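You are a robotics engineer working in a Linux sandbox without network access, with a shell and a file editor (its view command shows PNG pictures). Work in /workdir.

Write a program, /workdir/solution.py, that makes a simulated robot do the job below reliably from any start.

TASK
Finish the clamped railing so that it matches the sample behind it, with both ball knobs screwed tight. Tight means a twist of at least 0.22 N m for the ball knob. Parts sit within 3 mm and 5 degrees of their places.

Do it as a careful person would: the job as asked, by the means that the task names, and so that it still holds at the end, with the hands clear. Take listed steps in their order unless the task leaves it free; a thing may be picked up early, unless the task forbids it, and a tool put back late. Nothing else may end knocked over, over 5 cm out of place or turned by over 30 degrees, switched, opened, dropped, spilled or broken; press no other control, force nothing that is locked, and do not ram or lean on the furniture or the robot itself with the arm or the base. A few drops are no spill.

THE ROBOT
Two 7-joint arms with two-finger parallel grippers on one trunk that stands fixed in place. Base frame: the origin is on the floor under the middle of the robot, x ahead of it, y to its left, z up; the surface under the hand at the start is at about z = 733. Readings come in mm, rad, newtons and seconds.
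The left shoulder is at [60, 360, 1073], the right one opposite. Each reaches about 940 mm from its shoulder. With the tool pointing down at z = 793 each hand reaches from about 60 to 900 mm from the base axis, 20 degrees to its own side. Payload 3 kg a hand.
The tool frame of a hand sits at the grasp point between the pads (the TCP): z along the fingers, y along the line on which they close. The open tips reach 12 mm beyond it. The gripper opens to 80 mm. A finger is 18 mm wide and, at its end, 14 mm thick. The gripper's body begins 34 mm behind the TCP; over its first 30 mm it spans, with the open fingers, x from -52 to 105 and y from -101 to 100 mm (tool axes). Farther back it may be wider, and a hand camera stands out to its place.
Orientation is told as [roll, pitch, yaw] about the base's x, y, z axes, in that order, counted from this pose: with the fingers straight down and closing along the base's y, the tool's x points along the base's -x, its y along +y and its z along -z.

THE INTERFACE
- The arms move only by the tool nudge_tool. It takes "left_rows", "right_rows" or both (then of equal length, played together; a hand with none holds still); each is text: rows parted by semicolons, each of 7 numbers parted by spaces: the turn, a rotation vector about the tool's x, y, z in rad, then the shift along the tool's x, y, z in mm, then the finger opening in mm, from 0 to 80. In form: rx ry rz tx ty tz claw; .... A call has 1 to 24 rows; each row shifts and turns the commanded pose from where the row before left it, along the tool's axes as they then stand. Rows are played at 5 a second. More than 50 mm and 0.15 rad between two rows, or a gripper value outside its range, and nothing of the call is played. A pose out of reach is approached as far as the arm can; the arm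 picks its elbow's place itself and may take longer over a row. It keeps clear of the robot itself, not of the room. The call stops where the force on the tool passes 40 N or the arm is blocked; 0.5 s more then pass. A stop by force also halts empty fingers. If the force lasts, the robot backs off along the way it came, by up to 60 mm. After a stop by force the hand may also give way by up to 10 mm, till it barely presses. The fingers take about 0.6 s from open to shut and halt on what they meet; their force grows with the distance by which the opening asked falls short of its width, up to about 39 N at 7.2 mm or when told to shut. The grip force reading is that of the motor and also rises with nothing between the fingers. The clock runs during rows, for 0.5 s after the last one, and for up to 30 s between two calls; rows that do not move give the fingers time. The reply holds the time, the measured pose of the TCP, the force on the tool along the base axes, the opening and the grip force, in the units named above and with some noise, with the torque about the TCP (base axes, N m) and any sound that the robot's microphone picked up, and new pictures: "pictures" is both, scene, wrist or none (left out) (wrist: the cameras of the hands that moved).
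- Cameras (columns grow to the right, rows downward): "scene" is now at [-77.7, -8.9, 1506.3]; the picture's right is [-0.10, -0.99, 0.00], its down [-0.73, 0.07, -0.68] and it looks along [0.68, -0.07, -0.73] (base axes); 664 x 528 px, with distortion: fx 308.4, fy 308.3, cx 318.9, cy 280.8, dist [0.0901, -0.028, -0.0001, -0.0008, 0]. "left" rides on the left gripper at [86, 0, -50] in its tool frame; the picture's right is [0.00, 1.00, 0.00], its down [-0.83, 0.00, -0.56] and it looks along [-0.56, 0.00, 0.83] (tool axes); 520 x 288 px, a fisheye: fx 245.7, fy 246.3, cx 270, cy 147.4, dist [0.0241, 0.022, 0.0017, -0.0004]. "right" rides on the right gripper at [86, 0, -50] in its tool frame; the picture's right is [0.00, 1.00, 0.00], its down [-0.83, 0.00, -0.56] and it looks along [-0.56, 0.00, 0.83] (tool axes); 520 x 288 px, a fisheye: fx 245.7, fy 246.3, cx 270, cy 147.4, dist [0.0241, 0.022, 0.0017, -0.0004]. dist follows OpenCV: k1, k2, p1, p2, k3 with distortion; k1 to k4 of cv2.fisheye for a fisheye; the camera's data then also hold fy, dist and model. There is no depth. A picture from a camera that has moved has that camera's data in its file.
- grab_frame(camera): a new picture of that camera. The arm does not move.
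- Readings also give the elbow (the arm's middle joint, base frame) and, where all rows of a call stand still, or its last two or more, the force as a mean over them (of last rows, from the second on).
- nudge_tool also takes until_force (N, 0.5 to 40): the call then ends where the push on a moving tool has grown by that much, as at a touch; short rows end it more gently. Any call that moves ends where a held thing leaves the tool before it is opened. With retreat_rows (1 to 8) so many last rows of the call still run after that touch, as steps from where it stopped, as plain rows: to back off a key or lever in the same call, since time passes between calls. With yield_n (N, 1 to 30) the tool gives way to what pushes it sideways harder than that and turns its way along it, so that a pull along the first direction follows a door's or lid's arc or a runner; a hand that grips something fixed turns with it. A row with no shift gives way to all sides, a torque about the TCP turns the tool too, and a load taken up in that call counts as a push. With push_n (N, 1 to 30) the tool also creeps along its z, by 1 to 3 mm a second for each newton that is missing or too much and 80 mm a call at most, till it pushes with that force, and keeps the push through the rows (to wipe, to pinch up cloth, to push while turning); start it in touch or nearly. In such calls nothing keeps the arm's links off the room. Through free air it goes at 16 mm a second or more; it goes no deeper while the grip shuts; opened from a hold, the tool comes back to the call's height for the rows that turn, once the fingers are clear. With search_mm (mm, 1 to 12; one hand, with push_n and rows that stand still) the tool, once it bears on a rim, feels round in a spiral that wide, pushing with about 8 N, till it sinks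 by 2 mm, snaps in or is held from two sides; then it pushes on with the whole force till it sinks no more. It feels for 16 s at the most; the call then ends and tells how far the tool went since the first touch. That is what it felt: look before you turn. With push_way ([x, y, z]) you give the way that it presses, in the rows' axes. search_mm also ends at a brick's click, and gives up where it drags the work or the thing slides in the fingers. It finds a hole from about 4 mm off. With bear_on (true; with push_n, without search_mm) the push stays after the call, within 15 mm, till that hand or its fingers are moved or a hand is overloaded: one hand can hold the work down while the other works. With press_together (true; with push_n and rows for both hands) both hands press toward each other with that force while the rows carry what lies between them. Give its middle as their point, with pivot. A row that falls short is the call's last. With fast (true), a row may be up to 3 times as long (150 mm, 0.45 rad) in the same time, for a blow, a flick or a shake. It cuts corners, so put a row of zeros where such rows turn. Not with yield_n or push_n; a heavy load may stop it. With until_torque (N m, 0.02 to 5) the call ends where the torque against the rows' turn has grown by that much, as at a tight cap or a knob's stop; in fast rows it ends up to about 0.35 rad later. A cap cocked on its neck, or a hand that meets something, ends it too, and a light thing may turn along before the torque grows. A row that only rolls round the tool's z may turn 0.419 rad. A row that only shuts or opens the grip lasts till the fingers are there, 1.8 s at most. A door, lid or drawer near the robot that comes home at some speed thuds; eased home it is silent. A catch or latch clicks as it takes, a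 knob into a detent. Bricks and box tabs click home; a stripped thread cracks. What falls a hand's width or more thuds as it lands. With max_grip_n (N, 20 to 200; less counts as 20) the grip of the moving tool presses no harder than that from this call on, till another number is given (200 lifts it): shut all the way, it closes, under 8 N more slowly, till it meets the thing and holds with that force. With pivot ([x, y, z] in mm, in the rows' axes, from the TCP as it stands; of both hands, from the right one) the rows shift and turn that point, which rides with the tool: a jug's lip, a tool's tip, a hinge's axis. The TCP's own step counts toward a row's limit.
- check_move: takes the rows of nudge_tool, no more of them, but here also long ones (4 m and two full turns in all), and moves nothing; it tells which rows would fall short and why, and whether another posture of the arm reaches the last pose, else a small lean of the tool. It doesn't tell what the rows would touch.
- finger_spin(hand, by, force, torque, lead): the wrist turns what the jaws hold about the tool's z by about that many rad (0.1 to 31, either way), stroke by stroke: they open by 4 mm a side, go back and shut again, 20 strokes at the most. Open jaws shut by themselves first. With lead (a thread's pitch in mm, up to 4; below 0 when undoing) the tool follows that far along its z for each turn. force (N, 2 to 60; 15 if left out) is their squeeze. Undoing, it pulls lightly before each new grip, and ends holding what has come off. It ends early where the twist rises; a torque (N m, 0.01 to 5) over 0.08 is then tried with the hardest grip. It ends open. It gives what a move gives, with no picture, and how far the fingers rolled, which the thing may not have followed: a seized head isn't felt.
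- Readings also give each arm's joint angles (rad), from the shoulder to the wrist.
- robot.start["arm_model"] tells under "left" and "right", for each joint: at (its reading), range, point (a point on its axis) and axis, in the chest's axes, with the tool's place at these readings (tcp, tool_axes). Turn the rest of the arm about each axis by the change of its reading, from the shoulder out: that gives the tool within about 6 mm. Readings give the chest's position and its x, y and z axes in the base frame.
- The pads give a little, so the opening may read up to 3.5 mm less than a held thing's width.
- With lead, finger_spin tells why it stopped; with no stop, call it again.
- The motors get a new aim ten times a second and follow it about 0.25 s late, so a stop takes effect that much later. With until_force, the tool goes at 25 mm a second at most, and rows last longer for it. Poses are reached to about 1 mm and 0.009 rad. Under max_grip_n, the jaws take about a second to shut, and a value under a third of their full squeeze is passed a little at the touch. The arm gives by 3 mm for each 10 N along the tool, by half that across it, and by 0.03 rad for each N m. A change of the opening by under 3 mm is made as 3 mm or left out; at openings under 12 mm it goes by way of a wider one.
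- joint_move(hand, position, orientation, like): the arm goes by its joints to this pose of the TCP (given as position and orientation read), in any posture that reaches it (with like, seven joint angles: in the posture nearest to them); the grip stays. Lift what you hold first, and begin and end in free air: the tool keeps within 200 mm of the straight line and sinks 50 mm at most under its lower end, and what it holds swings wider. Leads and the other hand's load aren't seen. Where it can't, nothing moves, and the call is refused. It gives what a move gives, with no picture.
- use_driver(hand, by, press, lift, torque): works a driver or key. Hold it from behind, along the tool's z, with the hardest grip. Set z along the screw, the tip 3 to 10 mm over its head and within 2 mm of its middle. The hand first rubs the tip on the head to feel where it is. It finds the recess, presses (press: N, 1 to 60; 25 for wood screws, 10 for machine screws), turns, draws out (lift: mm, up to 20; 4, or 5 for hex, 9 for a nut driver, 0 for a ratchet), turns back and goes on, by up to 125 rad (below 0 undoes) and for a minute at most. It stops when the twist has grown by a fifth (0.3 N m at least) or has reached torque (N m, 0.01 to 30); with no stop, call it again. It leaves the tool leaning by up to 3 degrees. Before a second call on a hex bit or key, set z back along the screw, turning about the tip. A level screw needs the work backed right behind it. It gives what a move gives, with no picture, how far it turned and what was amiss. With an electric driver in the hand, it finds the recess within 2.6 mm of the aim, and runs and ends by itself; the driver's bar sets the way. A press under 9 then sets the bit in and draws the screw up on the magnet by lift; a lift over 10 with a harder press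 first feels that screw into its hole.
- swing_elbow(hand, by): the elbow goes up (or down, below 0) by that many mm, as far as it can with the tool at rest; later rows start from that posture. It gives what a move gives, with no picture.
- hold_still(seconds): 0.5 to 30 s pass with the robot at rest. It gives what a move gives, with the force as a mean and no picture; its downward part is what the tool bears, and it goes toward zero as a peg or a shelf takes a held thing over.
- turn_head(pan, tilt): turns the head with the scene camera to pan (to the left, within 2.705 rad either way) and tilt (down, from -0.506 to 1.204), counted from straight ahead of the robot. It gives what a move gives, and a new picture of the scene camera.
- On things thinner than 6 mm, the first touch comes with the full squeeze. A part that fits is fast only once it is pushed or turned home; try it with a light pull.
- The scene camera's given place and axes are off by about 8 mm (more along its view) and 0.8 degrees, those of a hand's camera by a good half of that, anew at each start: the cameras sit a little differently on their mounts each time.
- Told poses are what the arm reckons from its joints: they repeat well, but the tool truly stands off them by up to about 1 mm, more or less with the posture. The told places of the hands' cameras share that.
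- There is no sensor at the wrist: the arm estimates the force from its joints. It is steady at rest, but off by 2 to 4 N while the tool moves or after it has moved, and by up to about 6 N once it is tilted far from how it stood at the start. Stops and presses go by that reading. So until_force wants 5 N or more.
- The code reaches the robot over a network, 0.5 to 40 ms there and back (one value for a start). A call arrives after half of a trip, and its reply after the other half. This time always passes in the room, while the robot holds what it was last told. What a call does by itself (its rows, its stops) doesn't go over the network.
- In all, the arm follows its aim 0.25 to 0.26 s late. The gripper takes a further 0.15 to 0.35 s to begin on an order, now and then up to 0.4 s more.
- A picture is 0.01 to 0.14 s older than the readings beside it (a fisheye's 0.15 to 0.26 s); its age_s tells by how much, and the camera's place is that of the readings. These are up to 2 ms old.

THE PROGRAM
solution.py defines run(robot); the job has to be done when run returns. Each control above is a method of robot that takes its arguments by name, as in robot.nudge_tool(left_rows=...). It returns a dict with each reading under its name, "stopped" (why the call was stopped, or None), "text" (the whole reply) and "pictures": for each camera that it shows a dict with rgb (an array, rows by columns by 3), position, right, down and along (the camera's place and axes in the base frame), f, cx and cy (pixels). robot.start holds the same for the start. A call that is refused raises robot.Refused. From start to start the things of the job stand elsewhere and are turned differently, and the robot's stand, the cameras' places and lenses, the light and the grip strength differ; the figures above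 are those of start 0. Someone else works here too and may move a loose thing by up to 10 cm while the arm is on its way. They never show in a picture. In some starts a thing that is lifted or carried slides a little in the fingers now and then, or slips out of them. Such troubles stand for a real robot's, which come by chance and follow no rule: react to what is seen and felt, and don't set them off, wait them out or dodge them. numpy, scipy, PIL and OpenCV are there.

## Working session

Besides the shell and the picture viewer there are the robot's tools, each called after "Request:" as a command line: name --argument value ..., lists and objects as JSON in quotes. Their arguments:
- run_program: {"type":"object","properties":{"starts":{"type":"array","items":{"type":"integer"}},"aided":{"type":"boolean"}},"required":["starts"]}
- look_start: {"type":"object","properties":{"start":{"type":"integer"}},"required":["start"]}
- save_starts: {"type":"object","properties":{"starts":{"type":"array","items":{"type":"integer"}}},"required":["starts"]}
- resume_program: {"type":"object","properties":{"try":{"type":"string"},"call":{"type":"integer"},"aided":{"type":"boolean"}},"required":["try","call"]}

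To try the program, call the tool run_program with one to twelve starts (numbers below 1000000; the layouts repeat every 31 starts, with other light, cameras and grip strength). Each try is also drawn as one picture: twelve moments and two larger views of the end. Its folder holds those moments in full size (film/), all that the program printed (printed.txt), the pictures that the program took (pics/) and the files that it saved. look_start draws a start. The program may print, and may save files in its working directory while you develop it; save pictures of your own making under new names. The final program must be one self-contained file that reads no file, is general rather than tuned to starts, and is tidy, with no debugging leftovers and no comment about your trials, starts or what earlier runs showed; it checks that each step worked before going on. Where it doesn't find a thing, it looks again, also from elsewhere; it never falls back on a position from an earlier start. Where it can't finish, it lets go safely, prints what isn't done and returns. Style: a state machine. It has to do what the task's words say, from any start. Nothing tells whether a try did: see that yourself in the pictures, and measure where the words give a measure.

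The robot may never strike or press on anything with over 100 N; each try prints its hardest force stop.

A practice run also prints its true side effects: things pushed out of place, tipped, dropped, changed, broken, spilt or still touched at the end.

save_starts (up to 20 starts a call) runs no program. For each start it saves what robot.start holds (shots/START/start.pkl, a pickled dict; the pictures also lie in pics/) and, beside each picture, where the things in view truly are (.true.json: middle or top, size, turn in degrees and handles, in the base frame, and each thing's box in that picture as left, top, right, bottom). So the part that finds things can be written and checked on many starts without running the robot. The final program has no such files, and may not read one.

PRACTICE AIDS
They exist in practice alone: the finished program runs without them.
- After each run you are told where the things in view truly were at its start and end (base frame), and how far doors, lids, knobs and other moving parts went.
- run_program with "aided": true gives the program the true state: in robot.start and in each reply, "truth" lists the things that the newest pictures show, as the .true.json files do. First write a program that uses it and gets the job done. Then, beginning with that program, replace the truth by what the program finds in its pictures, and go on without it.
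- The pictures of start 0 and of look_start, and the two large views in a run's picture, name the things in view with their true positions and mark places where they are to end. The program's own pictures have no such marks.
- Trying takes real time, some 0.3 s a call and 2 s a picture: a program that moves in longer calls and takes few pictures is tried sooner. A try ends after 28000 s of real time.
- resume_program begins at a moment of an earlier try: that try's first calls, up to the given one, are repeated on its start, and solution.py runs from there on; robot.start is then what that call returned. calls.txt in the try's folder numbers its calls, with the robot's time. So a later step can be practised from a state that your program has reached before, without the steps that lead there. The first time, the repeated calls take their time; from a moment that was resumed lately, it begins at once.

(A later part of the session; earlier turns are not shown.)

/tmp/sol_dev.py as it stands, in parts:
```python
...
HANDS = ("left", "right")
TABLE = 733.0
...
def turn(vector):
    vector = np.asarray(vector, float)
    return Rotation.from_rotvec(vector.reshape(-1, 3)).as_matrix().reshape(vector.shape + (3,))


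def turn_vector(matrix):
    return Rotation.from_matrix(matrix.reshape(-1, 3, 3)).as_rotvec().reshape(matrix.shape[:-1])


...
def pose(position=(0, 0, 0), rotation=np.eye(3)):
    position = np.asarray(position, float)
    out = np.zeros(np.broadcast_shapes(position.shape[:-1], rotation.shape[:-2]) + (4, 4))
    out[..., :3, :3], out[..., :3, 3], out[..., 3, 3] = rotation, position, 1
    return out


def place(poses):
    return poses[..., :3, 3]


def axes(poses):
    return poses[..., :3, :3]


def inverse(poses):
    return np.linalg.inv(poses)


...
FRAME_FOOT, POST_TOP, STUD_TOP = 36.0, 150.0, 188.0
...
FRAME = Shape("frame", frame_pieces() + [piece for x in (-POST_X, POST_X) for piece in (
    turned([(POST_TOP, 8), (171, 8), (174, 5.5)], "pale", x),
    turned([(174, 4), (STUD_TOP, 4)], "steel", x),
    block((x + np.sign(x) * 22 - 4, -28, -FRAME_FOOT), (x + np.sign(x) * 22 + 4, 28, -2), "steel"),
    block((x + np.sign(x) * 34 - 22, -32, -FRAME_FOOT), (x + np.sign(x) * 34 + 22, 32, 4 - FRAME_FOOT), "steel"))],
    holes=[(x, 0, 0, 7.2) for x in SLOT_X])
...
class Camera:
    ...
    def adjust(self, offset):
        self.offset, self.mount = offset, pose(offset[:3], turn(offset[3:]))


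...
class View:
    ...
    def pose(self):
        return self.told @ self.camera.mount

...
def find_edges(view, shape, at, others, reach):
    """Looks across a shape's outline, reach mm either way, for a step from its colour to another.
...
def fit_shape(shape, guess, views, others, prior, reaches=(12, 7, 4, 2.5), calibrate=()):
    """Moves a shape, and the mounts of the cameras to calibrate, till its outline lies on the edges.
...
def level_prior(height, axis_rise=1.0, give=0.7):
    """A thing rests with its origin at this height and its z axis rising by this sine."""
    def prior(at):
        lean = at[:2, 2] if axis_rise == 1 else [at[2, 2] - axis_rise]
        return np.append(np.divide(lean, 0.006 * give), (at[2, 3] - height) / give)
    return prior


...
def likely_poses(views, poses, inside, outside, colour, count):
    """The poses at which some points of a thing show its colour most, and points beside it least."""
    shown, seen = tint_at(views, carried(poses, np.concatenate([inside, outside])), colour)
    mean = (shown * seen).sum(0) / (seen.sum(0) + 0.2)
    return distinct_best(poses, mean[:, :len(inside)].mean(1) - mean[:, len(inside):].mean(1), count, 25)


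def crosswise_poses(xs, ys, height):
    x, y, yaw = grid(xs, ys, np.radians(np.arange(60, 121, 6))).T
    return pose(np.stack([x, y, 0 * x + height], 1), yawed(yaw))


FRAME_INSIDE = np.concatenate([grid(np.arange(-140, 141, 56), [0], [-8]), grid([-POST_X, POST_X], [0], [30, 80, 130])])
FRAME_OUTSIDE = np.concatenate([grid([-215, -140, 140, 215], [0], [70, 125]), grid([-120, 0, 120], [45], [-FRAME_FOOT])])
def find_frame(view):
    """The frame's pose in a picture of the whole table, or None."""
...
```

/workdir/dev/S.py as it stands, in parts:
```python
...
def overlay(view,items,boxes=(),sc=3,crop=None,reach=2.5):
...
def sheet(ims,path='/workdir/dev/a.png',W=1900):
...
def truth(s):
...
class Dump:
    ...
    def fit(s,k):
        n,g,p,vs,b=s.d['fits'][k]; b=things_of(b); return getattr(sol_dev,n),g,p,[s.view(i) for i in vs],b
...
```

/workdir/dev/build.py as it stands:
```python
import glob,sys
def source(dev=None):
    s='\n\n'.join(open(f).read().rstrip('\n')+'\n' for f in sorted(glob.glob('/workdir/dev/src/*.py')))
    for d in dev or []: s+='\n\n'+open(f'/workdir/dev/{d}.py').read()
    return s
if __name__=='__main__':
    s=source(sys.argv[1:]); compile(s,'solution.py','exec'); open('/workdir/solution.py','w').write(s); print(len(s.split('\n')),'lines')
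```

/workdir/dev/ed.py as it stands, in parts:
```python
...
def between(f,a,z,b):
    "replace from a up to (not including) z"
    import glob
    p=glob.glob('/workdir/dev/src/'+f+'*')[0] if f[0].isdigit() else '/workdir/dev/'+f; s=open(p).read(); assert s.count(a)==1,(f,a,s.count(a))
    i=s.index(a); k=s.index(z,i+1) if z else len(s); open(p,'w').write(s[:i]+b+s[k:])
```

```bash
cd /workdir; for s in 1020 1012 994 1017 1019 1005 1000 1013; do echo == $s; grep -E "calibrate" runs/028_start$s/log.txt | cut -c1-200; done; cat dev/S.py; cat dev/src/03*
```

```text
== 1020
[82s c40]       fit#0 calibrate FRAME [4, 5, 6, 7, 8, 9, 10, 11, 12, 13, 14, 15, 16, 17, 18] sup 0.37 n 1413 err 0.4 moved [ 7.5 -7.  -0.3] 14.3
[157s c77]       fit#1 calibrate FRAME [20, 21, 22, 23, 24, 25, 26, 27, 28, 29, 30, 31, 32, 33, 34] sup 0.34 n 1299 err 0.5 moved [ 7.2 -5.3 -0.3] 13.0
[233s c114]       fit#2 calibrate FRAME [36, 37, 38, 39, 40, 41, 42, 43, 44, 45, 46, 47, 48, 49, 50] sup 0.35 n 1337 err 0.5 moved [ 7.5 -2.1 -0.2] 15.5
== 1012
[84s c40]       fit#0 calibrate FRAME [4, 5, 6, 7, 8, 9, 10, 11, 12, 13, 14, 15, 16, 17, 18] sup 0.33 n 1199 err 0.5 moved [-6.8  7.4 -0.4] 10.2
[160s c76]       fit#1 calibrate FRAME [20, 21, 22, 23, 24, 25, 26, 27, 28, 29, 30, 31, 32, 33, 34] sup 0.32 n 1173 err 0.5 moved [-4.4  8.4 -0.3] 10.3
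[235s c112]       fit#2 calibrate FRAME [36, 37, 38, 39, 40, 41, 42, 43, 44, 45, 46, 47, 48, 49, 50] sup 0.33 n 1194 err 0.5 moved [-4.4  7.7 -0.4] 9.1
== 994
[79s c39]       fit#0 calibrate FRAME [4, 5, 6, 7, 8, 9, 10, 11, 12, 13, 14, 15, 16, 17, 18] sup 0.39 n 1520 err 0.4 moved [-11.5   0.4   0.8] 12.6
[153s c76]       fit#1 calibrate FRAME [20, 21, 22, 23, 24, 25, 26, 27, 28, 29, 30, 31, 32, 33, 34] sup 0.32 n 1141 err 0.4 moved [-13.6  -4.7  -0. ] 15.8
[224s c111]       fit#2 calibrate FRAME [36, 37, 38, 39, 40, 41, 42, 43, 44, 45, 46, 47, 48, 49, 50] sup 0.41 n 1571 err 0.4 moved [-16.4  -4.2   0.7] 17.9
== 1017
[78s c39]       fit#0 calibrate FRAME [4, 5, 6, 7, 8, 9, 10, 11, 12, 13, 14, 15, 16, 17, 18] sup 0.84 n 3321 err 0.2 moved [-23.5  12.9  -0.5] 27.9
== 1019
[80s c39]       fit#0 calibrate FRAME [4, 5, 6, 7, 8, 9, 10, 11, 12, 13, 14, 15, 16, 17, 18] sup 0.78 n 3243 err 0.3 moved [ -2.8 -13.3  -1.9] 14.4
== 1005
[81s c39]       fit#0 calibrate FRAME [4, 5, 6, 7, 8, 9, 10, 11, 12, 13, 14, 15, 16, 17, 18] sup 0.81 n 3141 err 0.3 moved [-15.2   2.5  -0.5] 16.8
== 1000
[83s c40]       fit#0 calibrate FRAME [4, 5, 6, 7, 8, 9, 10, 11, 12, 13, 14, 15, 16, 17, 18] sup 0.90 n 3228 err 0.3 moved [-5.5 -9.3  0.2] 17.2
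== 1013
[80s c42]       fit#0 calibrate FRAME [4, 5, 6, 7, 8, 9, 10, 11, 12, 13, 14, 15, 16, 17, 18] sup 0.87 n 3251 err 0.2 moved [-3.9 13.5 -0.1] 14.2
import sys,pickle,json,time,glob; sys.path.insert(0,'/workdir/dev')
import build
import os
open(f'/tmp/sol_dev{os.getpid()}','w').write(build.source()); os.replace(f'/tmp/sol_dev{os.getpid()}','/tmp/sol_dev.py'); sys.dont_write_bytecode=True; sys.path.insert(0,'/tmp')
from sol_dev import *
import sol_dev
np.set_printoptions(suppress=True,linewidth=200,precision=2)
NOBOX=solids([])
def overlay(view,items,boxes=(),sc=3,crop=None,reach=2.5):
    im=np.clip(view.rgb*150,0,255); im=(255*(im/255)**0.75).astype(np.uint8)[...,::-1]
    im=cv2.resize(im,None,fx=sc,fy=sc,interpolation=cv2.INTER_CUBIC); allp=[]
    for shape,at in items:
        e=find_edges(view,shape,at,boxes,reach)
        if not len(e.points): continue
        px=view.project(carried(at,e.points))[0]; allp.append(px)
        for p,t,w,d in zip(px,e.targets,e.weights,e.due):
            cv2.circle(im,tuple(((p+.5)*sc).astype(int)),1,(0,255,0) if w>.3 else (0,0,255) if d else (255,128,0),-1)
            if w>.3: cv2.line(im,tuple(((p+.5)*sc).astype(int)),tuple(((t+.5)*sc).astype(int)),(0,255,255),1)
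    if crop is not None and allp:
        p=np.concatenate(allp); a=np.maximum(p.min(0)-crop,0)*sc; b=(p.max(0)+crop)*sc; im=im[int(a[1]):int(b[1]),int(a[0]):int(b[0])]
    return im[::-1,::-1].copy() if view.fisheye else im
def sheet(ims,path='/workdir/dev/a.png',W=1900):
    rows=[];cur=[];w=0
    for i in ims:
        if cur and w+i.shape[1]>W: rows.append(cur);cur=[];w=0
        cur.append(i); w+=i.shape[1]+4
    rows.append(cur); out=[]
    for r in rows:
        H=max(i.shape[0] for i in r); x=np.hstack([cv2.copyMakeBorder(i,0,H-i.shape[0]+4,0,4,0) for i in r]); out.append(x)
    Wm=max(o.shape[1] for o in out); cv2.imwrite(path,np.vstack([cv2.copyMakeBorder(o,0,0,0,Wm-o.shape[1],0) for o in out]))
def true_thing(t):
    n=t['name']; c=np.array(t['centre'],float); yaw=np.radians(t['yaw']); tilt=np.radians(t['tilt'])
    if n=='top rail': return Thing(RAIL,pose(c,yawed(yaw)))
    R=yawed(yaw)@turn([tilt,0,0])
    if n.startswith('ball'): return Thing(KNOB,pose(c+4*R[:,2],R))
    return Thing(VASE if n.startswith('brown') else BOBBIN,pose(c,R))
def start(s): return pickle.load(open(f'/workdir/shots/{s}/start.pkl','rb'))
def arms_of(st):
    chest=pose(st['chest position'],np.array(st['chest axes']).T)
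    return {h:Arm(st['arm_model'][h],chest) for h in HANDS}
def truth(s):
    d={}
    for c in('scene','left','right'):
        for t in json.load(open(f'/workdir/shots/{s}/pics/000_{c}.true.json'))['things']: d[tuple(t['centre'])]=t
    ts=list(d.values()); te=sorted([x['centre'] for x in ts if x['name'].startswith('teal')])
    x0,y0=te[0][0]+30,te[0][1]+310
    F=pose([x0,y0,769],yawed(np.pi/2))
    parts=[true_thing(t) for t in ts if t['name'].split()[0] in('brown','teal','top','ball')]
    fixed=[Thing(FRAME,F),Thing(LONG_RACK,pose([x0,y0+310,743])),Thing(SHORT_RACK,pose([x0+5,y0-310,743])),Thing(SAMPLE,pose([x0+260,y0,827],yawed(np.pi/2)))]
    return F,parts,fixed
def load_views(s):
    f=sorted(glob.glob(f'/workdir/runs/*_start{s}/views.pkl'))[-1]; d=pickle.load(open(f,'rb'))
    class R: start=d['start']
    rig=Rig(R); out=[]
    for t,n,p,b,r in d['views']: rig.readings.update(r); out.append((t,n,rig.view(n,p),r))
    return rig,out
def found(s):
    return [Thing(getattr(sol_dev,n),p) for n,p in pickle.load(open(f'/tmp/found{s}.pkl','rb'))]
def gs(h): return f"{h.hand[0]}({h.grip.along},{np.degrees(h.grip.pitch):.0f},t{np.degrees(np.arcsin(h.tool[2,1])):.0f}{',k%.0f'%np.degrees(h.grip.skew) if h.grip.skew else ''})o{h.opening:.0f}s{h.score:.1f}"
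def with_sample(th):
    sm=[t for t in th if t.shape is SAMPLE]
    if sm and not any(t.shape is VASE and np.linalg.norm(place(t.pose)-place(sm[0].pose))<200 and upright(t.pose) and t.pose[2,3]>880 for t in th):
        th=th+[Thing(sh,sm[0].pose@pose([x,0,75])) for x,sh in zip(SLOT_X,[VASE,BOBBIN,VASE,BOBBIN,VASE])]
    return th
def things_of(b):
    if isinstance(b,list): return [Thing(getattr(sol_dev,n),p) for n,p in b]
    P,H=b; out=[]; i=0
    while i<len(H):
        if np.allclose(H[i],VASE.halves[0],atol=.3):
            sh=VASE if H[i+2,2]>25 else BOBBIN; n=8 if sh is VASE else 9
        else:
            sh=next(sh for sh in(FRAME,SAMPLE,KNOB,RAIL,LONG_RACK,SHORT_RACK) if len(H)-i>=len(sh.halves) and np.allclose(H[i:i+len(sh.halves)],sh.halves,atol=1)); n=len(sh.halves)
        out.append(Thing(sh,P[i]@inverse(sh.middles[0]))); i+=n
    return with_sample(out)
class Dump:
    def __init__(s,run):
        f=sorted(glob.glob(f'/workdir/runs/*{run}/dump.pkl'))[-1]; s.d=pickle.load(open(f,'rb')); s.cams={}
        for n,(w,o) in s.d['cams'].items(): c=s.cams[n]=Camera(np.ones(6),w); c.adjust(o)
    def view(s,k):
        n,p,png,told,b=s.d['views'][k]; return View(dict(p,rgb=cv2.imdecode(png,1)),told,s.cams[n],b)
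    def fit(s,k):
        n,g,p,vs,b=s.d['fits'][k]; b=things_of(b); return getattr(sol_dev,n),g,p,[s.view(i) for i in vs],b
    def show(s,*ks,sc=1.8,crop=None,guess=False):
        ims=[]
        for k in ks:
            sh,g,p,vs,b=s.fit(k); ims+=[overlay(v,[(sh,g if guess else p)],b,sc=sc,crop=crop) for v in vs]
        sheet(ims)
    def job(s,k):
        n,c,F,fx,lo,se,r=s.d['states'][k]; j=Job(type('R',(),{'start':s.d['start']})); j.rig.readings.update(r); j.rig.aims={h:j.rig.tool(h) for h in HANDS}
        sc=j.scene; sc.frame=F; sc.surveyed=True; sc.fixtures=with_sample([Thing(getattr(sol_dev,n),p) for n,p in fx]); sc.loose=[Thing(getattr(sol_dev,n),p,l) for n,p,l in lo]
        sc.seats=railing_seats([(VASE,True),(BOBBIN,True)]*2+[(VASE,True)])
        for seat,(f,t) in zip(sc.seats,se): seat.part=Thing(seat.shape,F@seat.local) if f else None; seat.tight=t
        return j
def offline_job(s):
    j=Job(type('R',(),{'start':start(s)})); th=found(s); sc=j.scene; sc.frame=th[0].pose; sc.surveyed=True
    sc.fixtures=[t for t in th if t.shape in(FRAME,SAMPLE,LONG_RACK,SHORT_RACK)]; sc.loose=[t for t in th if t not in sc.fixtures]; sc.fixtures=with_sample(sc.fixtures)
    sc.seats=railing_seats([(VASE,True),(BOBBIN,True)]*2+[(VASE,True)]); return j
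def teleport(j,h,tool,q=None):
    r=j.rig; q=r.arms[h].solve(tool[None])[0][0] if q is None else q
    r.readings.update({h+'_position':place(tool),h+'_orientation':Rotation.from_matrix(axes(tool)@TOOL_DOWN).as_euler('xyz'),h+'_joint angles':q}); r.aims[h]=tool
# ---------------------------------------------------------------- cameras and pictures

@dataclass
class Camera:
    """What is learnt about a camera: the colour of the table in it, and how it sits off its told pose."""
    spread: np.ndarray
    white: np.ndarray = None
    offset: np.ndarray = field(default_factory=lambda: np.zeros(6))
    mount: np.ndarray = field(default_factory=pose)

    def adjust(self, offset):
        self.offset, self.mount = offset, pose(offset[:3], turn(offset[3:]))


def tint(rgb, colour):
    """How much a colour, taken relative to the table's, looks like a material (0 to 1)."""
    logs = np.log(np.maximum(rgb, 0) + 0.02)
    red, yellow = logs[..., 0] - logs[..., 1], logs[..., 1] - logs[..., 2]
    if colour == "brown":
        return ramp(red - 0.45 * yellow, 0.06, 0.14)
    if colour == "teal":
        return ramp(-red, 0.08, 0.22)
    return ramp(red + yellow, 0.2, 0.34) * ramp(red, 0.04, 0.1) * ramp(-red, -0.36, -0.26)


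def told_pose(picture):
    left, _, right = np.linalg.svd(np.array([picture["right"], picture["down"], picture["along"]], float).T)
    return pose(picture["position"], left @ right)


class View:
    """A picture with its camera's pose and lens, and the boxes of the robot that may hide things in it."""

    def __init__(self, picture, told, camera, robot_boxes):
        self.told, self.camera, self.robot_boxes = told, camera, robot_boxes
        self.focal = np.array([picture["f"], picture.get("fy", picture["f"])])
        self.centre = np.array([picture["cx"], picture["cy"]])
        self.dist = np.append(picture.get("dist", []), np.zeros(5))
        self.fisheye = picture.get("model") == "fisheye"
        self.rgb = np.asarray(picture["rgb"], np.float32)
        if camera.white is None:
            table = grid(np.arange(350, 900, 20), np.arange(-500, 500, 20), [TABLE])
            pixels, seen = self.project(table)
            seen &= ~hidden(self.eye, table, robot_boxes, 10)
            camera.white = np.median(self.sample(pixels[seen]), axis=0)
        self.rgb, self.tints = self.rgb / camera.white, {}

    @property
    def pose(self):
        return self.told @ self.camera.mount

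    @property
    def eye(self):
        return place(self.pose)

    def project(self, points):
        """The pixels of points, and which of them lie in the picture."""
        own = self.pose
        x, y, z = np.moveaxis((points - place(own)) @ axes(own), -1, 0)
        k = self.dist
        if self.fisheye:
            radius = np.hypot(x, y) + 1e-9
            angle = np.arctan2(radius, z)
            scale = angle * np.polyval([k[3], k[2], k[1], k[0], 1], angle ** 2) / radius
            flat, ahead = np.stack([x * scale, y * scale], -1), angle < 1.3
        else:
            x, y = x / np.maximum(z, 1), y / np.maximum(z, 1)
            r2 = x * x + y * y
            scale = np.polyval([k[4], k[1], k[0], 1], r2)
            flat = np.stack([x * scale + 2 * k[2] * x * y + k[3] * (r2 + 2 * x * x),
                             y * scale + k[2] * (r2 + 2 * y * y) + 2 * k[3] * x * y], -1)
            ahead = (z > 1) & (r2 < 2)
        pixels = flat * self.focal + self.centre
        size = np.array(self.rgb.shape[1::-1])
        return pixels, ahead & ((pixels > 3) & (pixels < size - 4)).all(-1)

    def sample(self, pixels, image=None):
        """The picture, or an image of its size, between its pixels."""
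        image = self.rgb if image is None else image
        count = pixels[..., 0].size
        flat = np.zeros((count // 1024 + 1, 1024, 2), np.float32)
        flat.reshape(-1, 2)[:count] = np.clip(pixels.reshape(-1, 2), -1, 2000)
        out = cv2.remap(image, flat, None, cv2.INTER_LINEAR, borderMode=cv2.BORDER_REPLICATE)
        return out.reshape((-1,) + image.shape[2:])[:count].reshape(pixels.shape[:-1] + image.shape[2:])

    def tinted(self, colour):
        if colour not in self.tints:
            self.tints[colour] = tint(cv2.GaussianBlur(self.rgb, (0, 0), 0.7), colour).astype(np.float32)
        return self.tints[colour]

    def mm_per_pixel(self, points):
        return np.linalg.norm(points - self.eye, axis=-1) / self.focal[0]


# ---------------------------------------------------------------- fitting a shape to its edges

def outline(shape, eye):
    """Points on a shape's outline and on the rims of its holes, with tangents, outward ways and colours."""
    points, tangents, first, second = np.moveaxis(shape.edges, 1, 0)
    sight = points - eye
    keep = (np.sum(sight * first, 1) * np.sum(sight * second, 1) < 0) & np.isin(shape.edge_colours, list(CHROMA))
    points, tangents, colours = points[keep], tangents[keep], shape.edge_colours[keep]
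    outward = unit(np.cross(tangents, sight[keep]))
    outward *= np.sign(np.sum(outward * (first + second)[keep], 1))[:, None]
    rays = points + outward * (0.6 + 0.004 * np.linalg.norm(sight[keep], axis=1))[:, None] - eye
    free = np.ones(len(points), bool)
    for piece in shape.pieces:
        slope, height = rays @ piece.planes[:, :3].T, piece.planes @ np.append(eye, 1)
        meet = -height / np.where(np.abs(slope) < 1e-9, 1e-9, slope)
        free &= np.where(slope < 0, meet, 0).max(1) > np.where(slope >= 0, meet, np.inf).min(1)
    parts = [(points[free], tangents[free], outward[free], colours[free])]
    ring = yawed(np.linspace(0, 2 * np.pi, 20, endpoint=False))
    for hole in shape.holes:
        if unit(eye - hole[:3])[2] > 0.35:
            rim = hole[:3] + hole[3] * ring[:, :, 0]
            seen = ~hidden(eye, rim + 2 * UP, (shape.middles, shape.halves), 0.5)
            parts.append((rim[seen], ring[seen, :, 1], ring[seen, :, 0], np.full(seen.sum(), "hole")))
    return [np.concatenate(column) for column in zip(*parts)]


CHROMA = {"brown": np.array([1, -1.45, 0.45]), "teal": np.array([-1, 1, 0]), "pale": np.array([0.6, 0, -0.6])}


@dataclass
class Edges:
    """Outline points of a shape in one view and where the picture has an edge beside each."""
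    view: View
    points: np.ndarray
    normals: np.ndarray
    targets: np.ndarray
    weights: np.ndarray
    due: np.ndarray

    def misses(self, at):
        return np.sum((self.view.project(carried(at, self.points))[0] - self.targets) * self.normals, 1)


def find_edges(view, shape, at, others, reach):
    """Looks across a shape's outline, reach mm either way, for a step from its colour to another.

    Where one of the other things stands behind it in the same colour, no edge is due and none is believed.
    """
    points, tangents, outward, colours = outline(shape, carried(inverse(at), view.eye[None])[0])
    world = carried(at, points)
    pixels, seen = view.project(world)
    seen[seen] = ~hidden(view.eye, world[seen], joined(solids(others), view.robot_boxes))
    points, tangents, outward, colours, world, pixels = (
        column[seen] for column in (points, tangents, outward, colours, world, pixels))
    along = unit(view.project(carried(at, points + 0.1 * tangents))[0] - pixels)
    normals = along[:, ::-1] * [1, -1]
    normals *= np.sign(np.sum(normals * (view.project(carried(at, points + 0.1 * outward))[0] - pixels), 1))[:, None]
    span = np.clip(reach / view.mm_per_pixel(world), 1.5, 24)
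    steps = np.arange(-2 * np.ceil(span.max(initial=2)) - 6, 2 * np.ceil(span.max(initial=2)) + 7) / 2
    lines = pixels[:, None] + steps[:, None] * normals[:, None]
    rgb = sum(view.sample(lines + side * along[:, None]) for side in (-1, 0, 1)) / 3
    count = len(steps) - 12

    def window(*offsets):
        return sum(rgb[:, 6 + k:6 + k + count] for k in offsets) / len(offsets)

    inner, outer, step = window(-5, -4, -3, -2), window(2, 3, 4, 5), window(-2, -1) - window(1, 2)
    gate, strength = np.zeros((2,) + inner.shape[:2])
    for colour in np.unique(colours):
        own = colours == colour
        if colour == "hole":
            gate[own] = ramp(1 - inner[own, :, 0] / (outer[own, :, 0] + 0.01), 0.15, 0.4)
            strength[own] = np.maximum(-step[own, :, 0], 0)
        else:
            lit = ramp(outer[own].sum(-1) / (inner[own].sum(-1) + 0.01), 0.3, 0.55)
            gate[own] = ramp(tint(inner[own], colour) - lit * tint(outer[own], colour), 0.15, 0.7)
            strength[own] = np.maximum(step[own] @ CHROMA[colour], 0) + 0.25 * np.abs(step[own].mean(-1))
    offsets = steps[6:-6]
    peak = np.zeros(gate.shape, bool)
    peak[:, 1:-1] = (strength[:, 1:-1] >= strength[:, :-2]) & (strength[:, 1:-1] > strength[:, 2:])
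    near = np.abs(offsets) / span[:, None]
    merit = gate * np.sqrt(strength) * peak * np.exp(-0.7 * near ** 2) * (near <= 1)
    best, row = np.clip(merit.argmax(1), 1, count - 2), np.arange(len(points))
    before, top, after = (strength[row, best + k] for k in (-1, 0, 1))
    found = offsets[best] + 0.25 * np.clip((after - before) / (2 * top - before - after + 1e-9), -1, 1)
    weights = gate[row, best] * (merit[row, best] > 0)
    beside = carried(at, points + (found * view.mm_per_pixel(world))[:, None] * outward)
    due = np.ones(len(points), bool)
    for colour in set(colours) & set(CHROMA):
        own, alike = colours == colour, solids(others, colour)
        due[own] = ~backed(view.eye, world[own], alike, 2)
        weights[own] *= ~backed(view.eye, beside[own], alike, 2)
    return Edges(view, points, normals, pixels + found[:, None] * normals, weights, due)


@dataclass
class Fit:
    pose: np.ndarray
    support: float
    count: int
    error: float


def nudged(at, step):
    return pose(place(at) + step[:3], turn(step[3:]) @ axes(at))


def fit_shape(shape, guess, views, others, prior, reaches=(12, 7, 4, 2.5), calibrate=()):
    """Moves a shape, and the mounts of the cameras to calibrate, till its outline lies on the edges.

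    prior(pose) gives residuals, in standard deviations, for what is known without the pictures.
    Blur lets the outline swell or shrink a little in each view, the more the smaller the shape is in it.
    """
    at, probes = guess, np.array([0.05] * 3 + [5e-4] * 3 + ([0.05] * 3 + [2e-4] * 3) * len(calibrate))
    for reach in reaches:
        found = [e for e in (find_edges(view, shape, at, others, reach) for view in views) if len(e.points)]
        if not found:
            return Fit(guess, 0.0, 0, np.inf)
        grains = [e.view.mm_per_pixel(carried(at, e.points)) for e in found]
        scales = np.clip(0.35 * reach / np.concatenate(grains), 0.7, 8)
        weights = np.concatenate([e.weights / np.sqrt(1 + e.weights.sum() / 60) for e in found])
        mounts = [camera.offset for camera in calibrate]

        def residuals(step):
            for camera, mount, change in zip(calibrate, mounts, step[6:].reshape(-1, 6)):
                camera.adjust(mount + change)
            moved = nudged(at, step[:6])
            return np.concatenate([e.misses(moved) for e in found] + [prior(moved)] + [c.offset / c.spread for c in calibrate])

        base = residuals(0 * probes)
        slopes = np.stack([(residuals(probe) - base) / probe.sum() for probe in np.diag(probes)], 1)
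        swells = np.repeat(np.diag([np.clip(0.5 * g.mean() ** 2, 0.15, 0.5) for g in grains]), [len(g) for g in grains], axis=0)
        slopes = np.hstack([slopes, np.pad(swells, ((0, len(base) - len(swells)), (0, 0)))])
        damping = np.diag([1e-3] * 3 + [4] * 3 + [0] * 6 * len(calibrate) + [1] * len(found))
        left, trust = base, np.ones(len(base))
        for loose in (2, 1.5, 1, 1, 1):
            trust[:len(weights)] = weights / (1 + (left[:len(weights)] / (loose * scales)) ** 2) ** 2
            spread = np.linalg.inv((slopes.T * trust) @ slopes + damping)
            step = -spread @ (slopes.T * trust) @ base
            left = base + slopes @ step
        residuals(step[:len(probes)])
        at = nudged(at, step[:6])
    good = np.concatenate([e.weights > 0.3 for e in found]) & (np.abs(left[:len(weights)]) < 1.5 * scales)
    due = good | np.concatenate([e.due for e in found])
    return Fit(at, good.sum() / max(due.sum(), 1), int(good.sum()), float(np.sqrt(np.linalg.eigvalsh(spread[:3, :3])[-1])))


def near_prior(known, shift, twist):
    """A pose lies near a known one, by so many mm along and rad about its own axes."""
    back = inverse(known)

    def prior(at):
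        change = back @ at
        return np.concatenate([place(change) / shift, turn_vector(axes(change)) / twist])
    return prior


def grip_prior(tool, known, shift, twist):
    """A held part lies near a known pose, by so many mm along and rad about the tool's axes."""
    def prior(at):
        change = inverse(tool) @ at @ inverse(known) @ tool
        return np.concatenate([place(change) / shift, turn_vector(axes(change)) / twist])
    return prior


def level_prior(height, axis_rise=1.0, give=0.7):
    """A thing rests with its origin at this height and its z axis rising by this sine."""
    def prior(at):
        lean = at[:2, 2] if axis_rise == 1 else [at[2, 2] - axis_rise]
        return np.append(np.divide(lean, 0.006 * give), (at[2, 3] - height) / give)
    return prior
```

```bash
cd /workdir; python3 -c "
from PIL import Image
W=Image.new('RGB',(664*3,528+288))
for k,s in enumerate((1020,1012,994)):
    import glob
    W.paste(Image.open(f'runs/028_start{s}/pics/000_scene.png').convert('RGB'),(664*k,0))
    f=sorted(glob.glob(f'runs/028_start{s}/pics/*_left.png'))[1]
    W.paste(Image.open(f).convert('RGB'),(664*k,528))
W.save('dev/a.png')"
```

```text
(no output)
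```

View /workdir/dev/a.png

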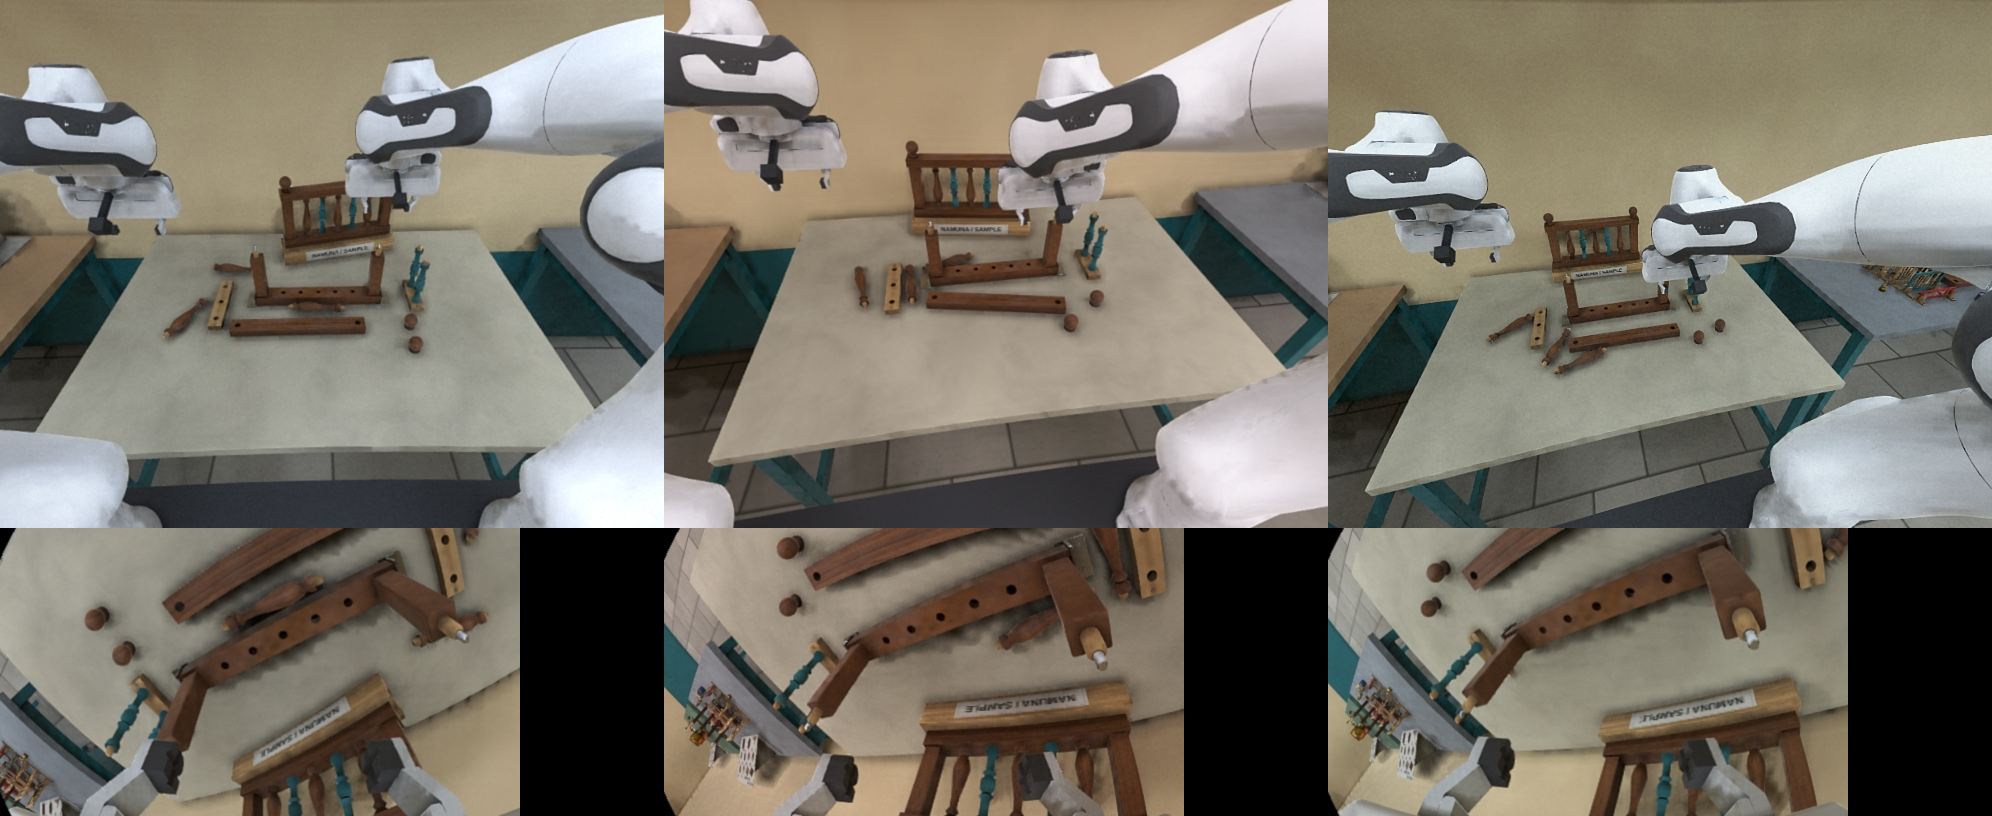

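```bash
cd /workdir/dev; export OMP_NUM_THREADS=1 OPENBLAS_NUM_THREADS=1; cat > t67.py <<'E'
from S import *
for run in sys.argv[1:]:
    D=Dump(run); sh,g,p,vs,b=D.fit(0)
    print(run,{n:c.white for n,c in D.cams.items()}, place(g), place(p))
    for n,c in D.cams.items(): c.spread=np.repeat([5,0.009] if n in HANDS else [10,0.015],3); c.adjust(np.zeros(6))
    f=fit_shape(FRAME,g,vs,[],level_prior(TABLE+FRAME_FOOT,give=.5),(30,22,16,12,8,6,4,2.5,2),list(D.cams.values()))
    print(f.support,place(f.pose),{n:(c.offset*[1,1,1,57,57,57]) for n,c in D.cams.items()})
    for v in vs:
        e=find_edges(v,FRAME,f.pose,[],2); print('%d/%d'%((e.weights>.3).sum(),len(e.weights)),end=' ')
    print()
sheet([overlay(v,[(FRAME,f.pose)],sc=1.2,crop=20) for v in vs[:12]])
E
python3 t67.py 028_start1012 028_start994 028_start1020
```

```text
028_start1012 {'left': array([157.34, 140.81, 122.57], dtype=float32), 'right': array([138.66, 129.54, 114.03], dtype=float32), 'scene': array([151.19, 140.41, 124.41], dtype=float32)} [ 764.26 -158.68  769.17] [ 757.46 -151.26  768.75]
0.3317653569452131 [ 757.46 -151.26  768.75] {'left': array([ -5.53,   5.33, -14.69,  -0.44,   1.13,   0.79]), 'right': array([-1.51, -5.93,  3.83,  1.19,  0.78, -0.83]), 'scene': array([ 0.8 , -2.88, 16.24, -0.39, -0.23,  0.05])}
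335/368 186/340 30/256 3/218 135/283 303/352 0/0 201/254 19/333 42/283 84/329 33/254 16/163 0/0 31/188 
028_start994 {'left': array([139.1 , 136.06, 119.83], dtype=float32), 'right': array([153.07, 150.94, 134.78], dtype=float32), 'scene': array([139.56, 141.55, 127.53], dtype=float32)} [ 824.8  -102.02  769.1 ] [ 813.29 -101.58  769.94]
0.3892445582586428 [ 813.29 -101.58  769.94] {'left': array([ 4.95,  8.22,  6.37, -1.62,  0.94, -0.35]), 'right': array([ 7.68, 11.58,  9.1 , -0.29, -2.56, -1.14]), 'scene': array([ 1.06,  0.36,  9.92, -0.34,  0.09,  0.02])}
355/369 224/337 43/282 0/230 196/253 279/307 1/98 0/236 274/316 22/245 28/295 74/258 214/306 1/82 25/303 
028_start1020 {'left': array([120.84, 116.13, 103.69], dtype=float32), 'right': array([126.58, 109.51,  95.9 ], dtype=float32), 'scene': array([130.01, 129.17, 117.87], dtype=float32)} [667.97  -9.5  768.84] [675.47 -16.53 768.55]
0.36749024707412226 [675.47 -16.53 768.55] {'left': array([  7.2 , -10.89, -15.76,  -0.26,  -0.51,   0.48]), 'right': array([ -1.64, -18.37, -15.91,  -0.48,  -0.82,   0.38]), 'scene': array([  4.42,  -0.79, -14.98,   0.27,   0.26,   0.71])}
317/361 102/322 55/301 46/336 223/259 152/165 0/0 81/322 297/336 55/301 46/348 66/274 84/185 0/4 108/322 
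```

View /workdir/dev/a.png

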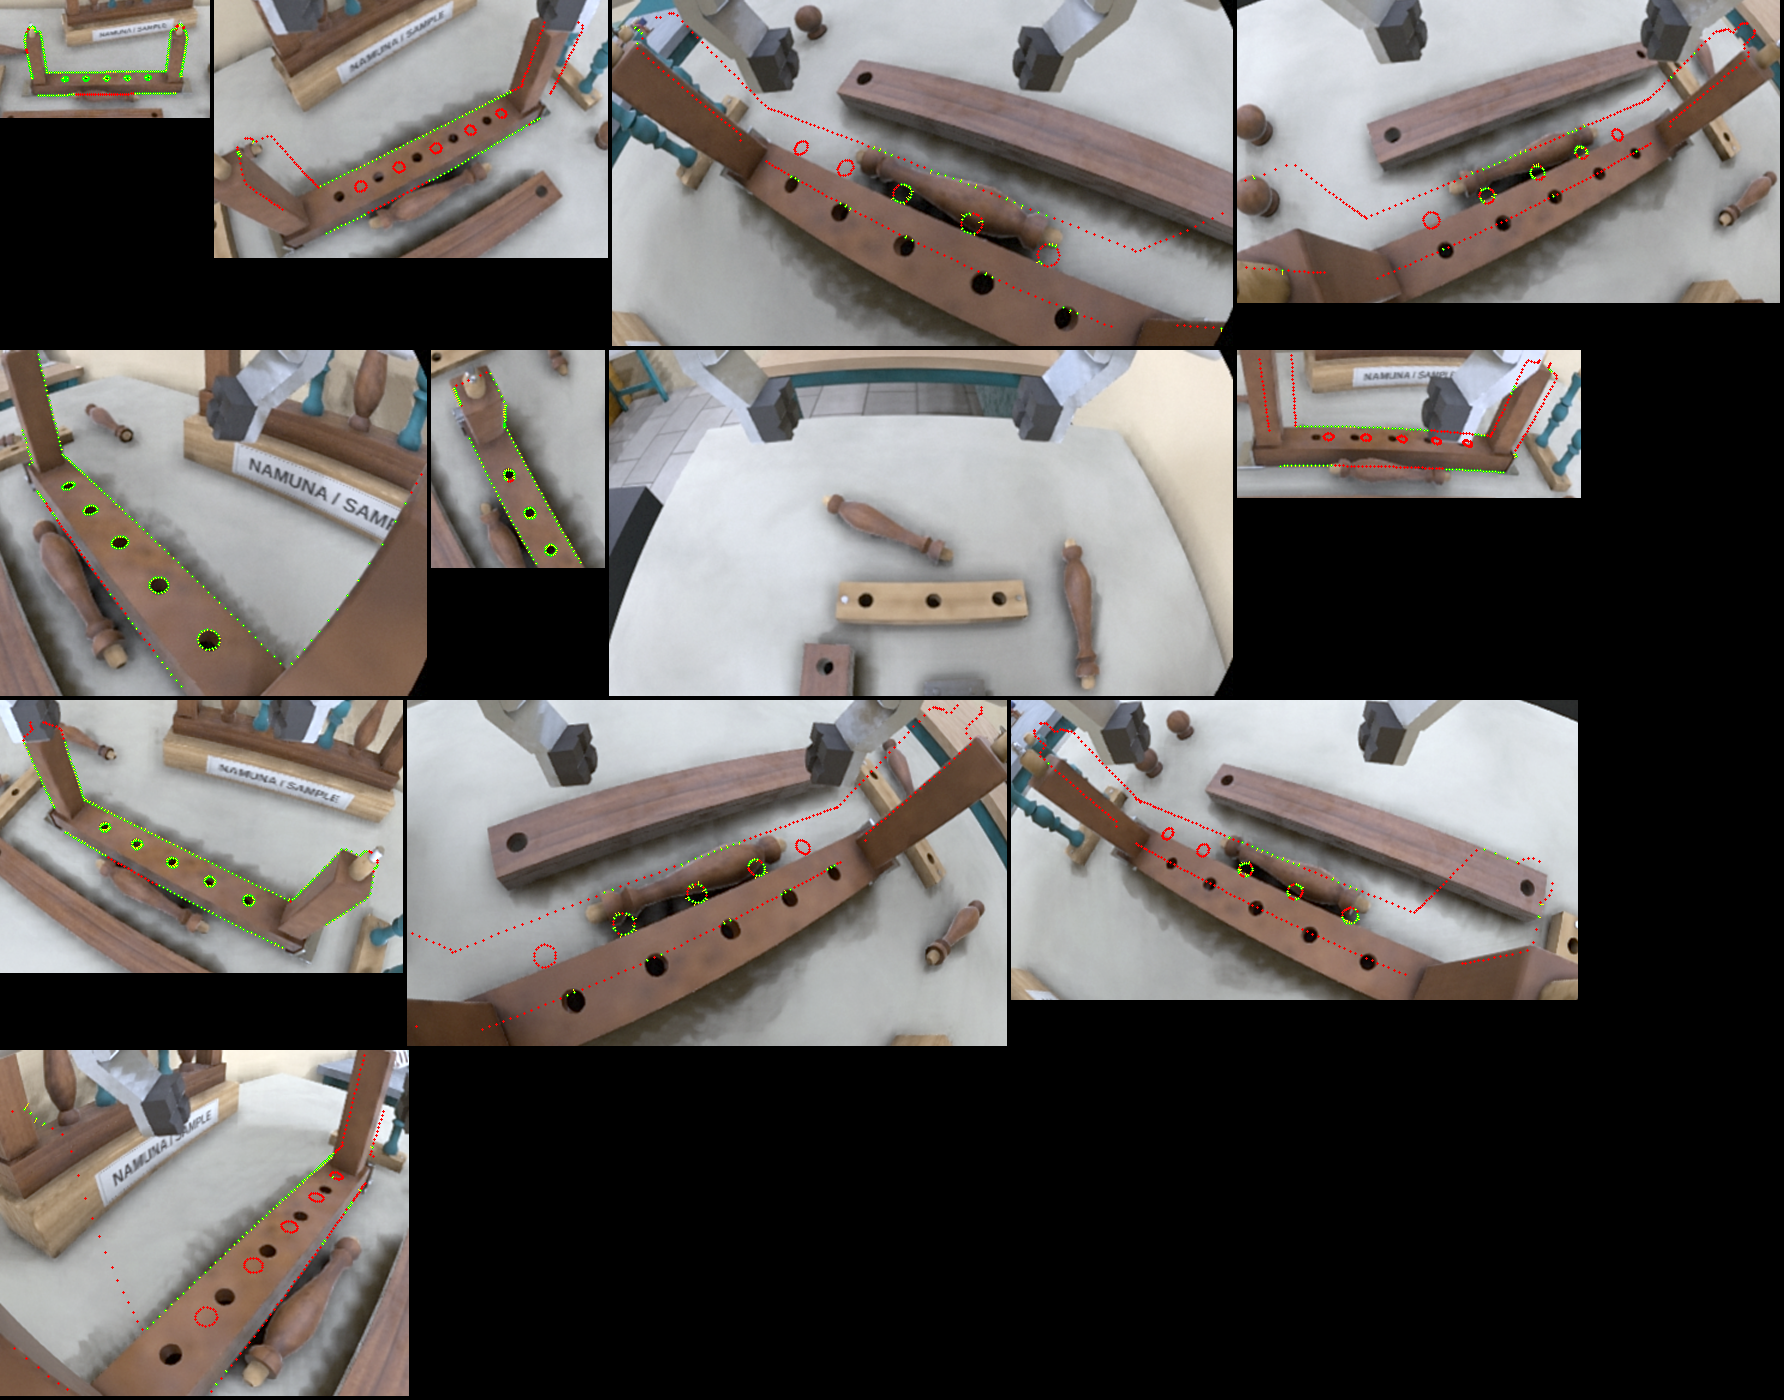

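```bash
cd /workdir/dev; export OMP_NUM_THREADS=1 OPENBLAS_NUM_THREADS=1; python3 - <<'E'
from ed import *
between('04','def find_frame(view):','def find_sample','''def find_frame(views, xs, ys):
    """The frame's pose, sought round a grid of places, or None."""
    height = TABLE + FRAME_FOOT
    fits = [fit_shape(FRAME, guess, views, [], level_prior(height), (20, 14, 9, 6))
            for guess in likely_poses(views, crosswise_poses(xs, ys, height), FRAME_INSIDE, FRAME_OUTSIDE, "brown", 5)]
    best = max(fits, key=lambda fit: fit.support)
    return best.pose if best.support > 0.55 and best.count > 100 else None


''')
E
grep -n "def find_frame" -A12 src/04*; cat ed.py; ls ../runs/*/dump.pkl | wc -l
cat > t68.py <<'E'
from S import *
# calibration robustness: extra mount errors; relocate by one hand view
rng=np.random.default_rng(int(sys.argv[1])); extra=float(sys.argv[2])
for run in sys.argv[3:]:
    D=Dump(run); sh,g,p,vs,b=D.fit(0); s=int(run.split('start')[1]); F=truth(s%31)[0]
    E_={n:(lambda o:pose(o[:3],turn(o[3:])))(extra*rng.normal(size=6)*np.repeat([4.5,.008] if n in HANDS else [8,.014],3)/1.3) for n in D.cams}
    names=[D.d['views'][i][0] for i in D.d['fits'][0][3]]
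    for v,n in zip(vs,names): v.told=v.told@E_[n]
    for n,c in D.cams.items(): c.spread=np.repeat([5,0.009] if n in HANDS else [10,0.015],3); c.adjust(np.zeros(6))
    t0=time.time()
    Fs=find_frame(vs[:1],np.arange(500,900,12),np.arange(-600,601,12))
    if Fs is None: print(run,'no head'); continue
    hand=HANDS[int(Fs[1,3]<0)]; hv=vs[names.index(hand)]; near=np.arange(-72,73,8)
    Fh=find_frame([hv],Fs[0,3]+near,Fs[1,3]+near)
    if Fh is None: print(run,'no hand',place(Fs-F)); continue
    m=inverse(vs[0].told)@Fh@inverse(Fs)@vs[0].pose; vs[0].camera.adjust(np.append(place(m),turn_vector(axes(m))))
    f=fit_shape(FRAME,Fh,vs,[],level_prior(TABLE+FRAME_FOOT,give=.5),(22,16,12,8,6,4,2.5,2),list(D.cams.values()))
    print(run,'head',place(Fs-F)[:2].round(),'hand',place(Fh-F)[:2].round(),'-> %.2f'%f.support,place(f.pose-F).round(1),'%.0fs'%(time.time()-t0),'BAD' if f.support<.65 else '',flush=True)
E
R=$(cd ../runs; ls -d 028*); python3 t68.py 0 0 $R > /tmp/o1.txt & python3 t68.py 1 1 $R > /tmp/o2.txt; wait; cat /tmp/o1.txt /tmp/o2.txt
```

```text
39:def find_frame(views, xs, ys):
40-    """The frame's pose, sought round a grid of places, or None."""
41-    height = TABLE + FRAME_FOOT
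42-    fits = [fit_shape(FRAME, guess, views, [], level_prior(height), (20, 14, 9, 6))
43-            for guess in likely_poses(views, crosswise_poses(xs, ys, height), FRAME_INSIDE, FRAME_OUTSIDE, "brown", 5)]
44-    best = max(fits, key=lambda fit: fit.support)
45-    return best.pose if best.support > 0.55 and best.count > 100 else None
46-
47-
48-def find_sample(views, frame):
49-    """The pose of the finished railing that stands behind the frame, or None."""
50-    height = TABLE + SAMPLE_FOOT
51-    x, y, _ = place(frame)
def sub(f,a,b,n=1):
    import glob
    p=glob.glob('/workdir/dev/src/'+f+'*')[0] if f[0].isdigit() else '/workdir/dev/'+f; s=open(p).read(); assert s.count(a)>=1,(f,a)
    if n==1: assert s.count(a)==1,(f,a,s.count(a))
    open(p,'w').write(s.replace(a,b))
def between(f,a,z,b):
    "replace from a up to (not including) z"
    import glob
    p=glob.glob('/workdir/dev/src/'+f+'*')[0] if f[0].isdigit() else '/workdir/dev/'+f; s=open(p).read(); assert s.count(a)==1,(f,a,s.count(a))
    i=s.index(a); k=s.index(z,i+1) if z else len(s); open(p,'w').write(s[:i]+b+s[k:])
67
028_start1000 head [6. 9.] hand [-1. -2.] -> 0.90 [-0.1 -0.4 -0. ] 2s 
028_start1005 head [15. -2.] hand [ 2. -1.] -> 0.81 [-0.1 -0.1 -0.5] 2s 
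028_start1012 head [24. -9.] hand [-7. -8.] -> 0.87 [ 0.  -0.1 -0.1] 1s 
028_start1013 head [  4. -14.] hand [ 1. -3.] -> 0.87 [ 0.3 -0.3 -0.1] 2s 
028_start1017 head [ 24. -13.] hand [-0. -1.] -> 0.84 [-0.   0.1 -0.3] 2s 
028_start1019 head [ 3. 15.] hand [-2.  2.] -> 0.77 [ 0.1  1.1 -1.6] 2s 
028_start1020 head [-22.  -9.] hand [-0.  1.] -> 0.91 [0.2 0.1 0.1] 1s 
028_start994 head [35.  0.] hand [ 3. -0.] -> 0.88 [ 1.   0.4 -0.1] 2s 
028_start1000 head [18. 10.] hand [ 1. -3.] -> 0.90 [-0.1 -0.4 -0. ] 2s 
028_start1005 head [ 58. -32.] hand [  2. -11.] -> 0.81 [-0.1 -0.1 -0.6] 2s 
028_start1012 head [ -0. -15.] hand [ -9. -10.] -> 0.87 [ 0.1 -0.1 -0.2] 1s 
028_start1013 head [ -4. -29.] hand [ 3. -3.] -> 0.87 [ 0.3 -0.3 -0.2] 2s 
028_start1017 head [ 16. -23.] hand [ 1. -5.] -> 0.84 [-0.   0.1 -0.3] 2s 
028_start1019 head [ 1. 26.] hand [2. 6.] -> 0.77 [ 0.1  1.1 -1.6] 2s 
028_start1020 head [ -0. -47.] hand [-1. -2.] -> 0.91 [0.2 0.1 0.2] 1s 
028_start994 head [ 74. -13.] hand [ 7. -2.] -> 0.88 [ 1.   0.4 -0.1] 1s 
```

```bash
cd /workdir/dev; export OMP_NUM_THREADS=1 OPENBLAS_NUM_THREADS=1; R=$(cd ../runs; for d in 02[1-7]*; do [ -f $d/dump.pkl ] && grep -q "calibrate FRAME" $d/log.txt && echo $d; done); echo $R | wc -w; python3 t68.py 2 1 $R > /tmp/o1.txt 2>&1 & python3 t68.py 3 1.5 $R > /tmp/o2.txt 2>&1; wait; grep -E "BAD|no |Error" /tmp/o1.txt /tmp/o2.txt; wc -l /tmp/o1.txt /tmp/o2.txt; cat /tmp/o1.txt | sed 's/.*-> //' | sort | head -8; python3 t67.py 028_start1019
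```

```text
46
/tmp/o2.txt:027_start31 no hand [233.83 -37.34   0.06]
  46 /tmp/o1.txt
  46 /tmp/o2.txt
  92 total
0.80 [ 0.   0.3 -0. ] 2s 
0.81 [-0.2 -0.   0.1] 1s 
0.82 [-0.   0.1 -0.3] 1s 
0.82 [-0.6  1.1 -0.1] 2s 
0.83 [ 0.1  0.3 -0.1] 1s 
0.83 [-0.1  0.3 -0.1] 1s 
0.83 [-0.4  1.1 -0.2] 1s 
0.83 [-0.9 -0.   0. ] 2s 
028_start1019 {'left': array([99.22, 95.94, 87.38], dtype=float32), 'right': array([116.93, 109.67,  99.02], dtype=float32), 'scene': array([143.99, 140.12, 128.72], dtype=float32)} [742.87  14.38 769.28] [740.1    1.07 767.42]
0.7754662840746055 [740.1    1.07 767.42] {'left': array([-1.82,  0.81,  3.77,  0.02,  0.39, -0.54]), 'right': array([-3.42, -1.21,  6.05,  0.42,  0.15, -0.62]), 'scene': array([ 3.85, -2.09,  7.94, -0.17,  0.49, -0.26])}
326/371 297/320 234/292 164/322 260/290 321/356 0/0 290/312 293/330 254/278 250/338 265/299 295/320 64/79 224/274 
```

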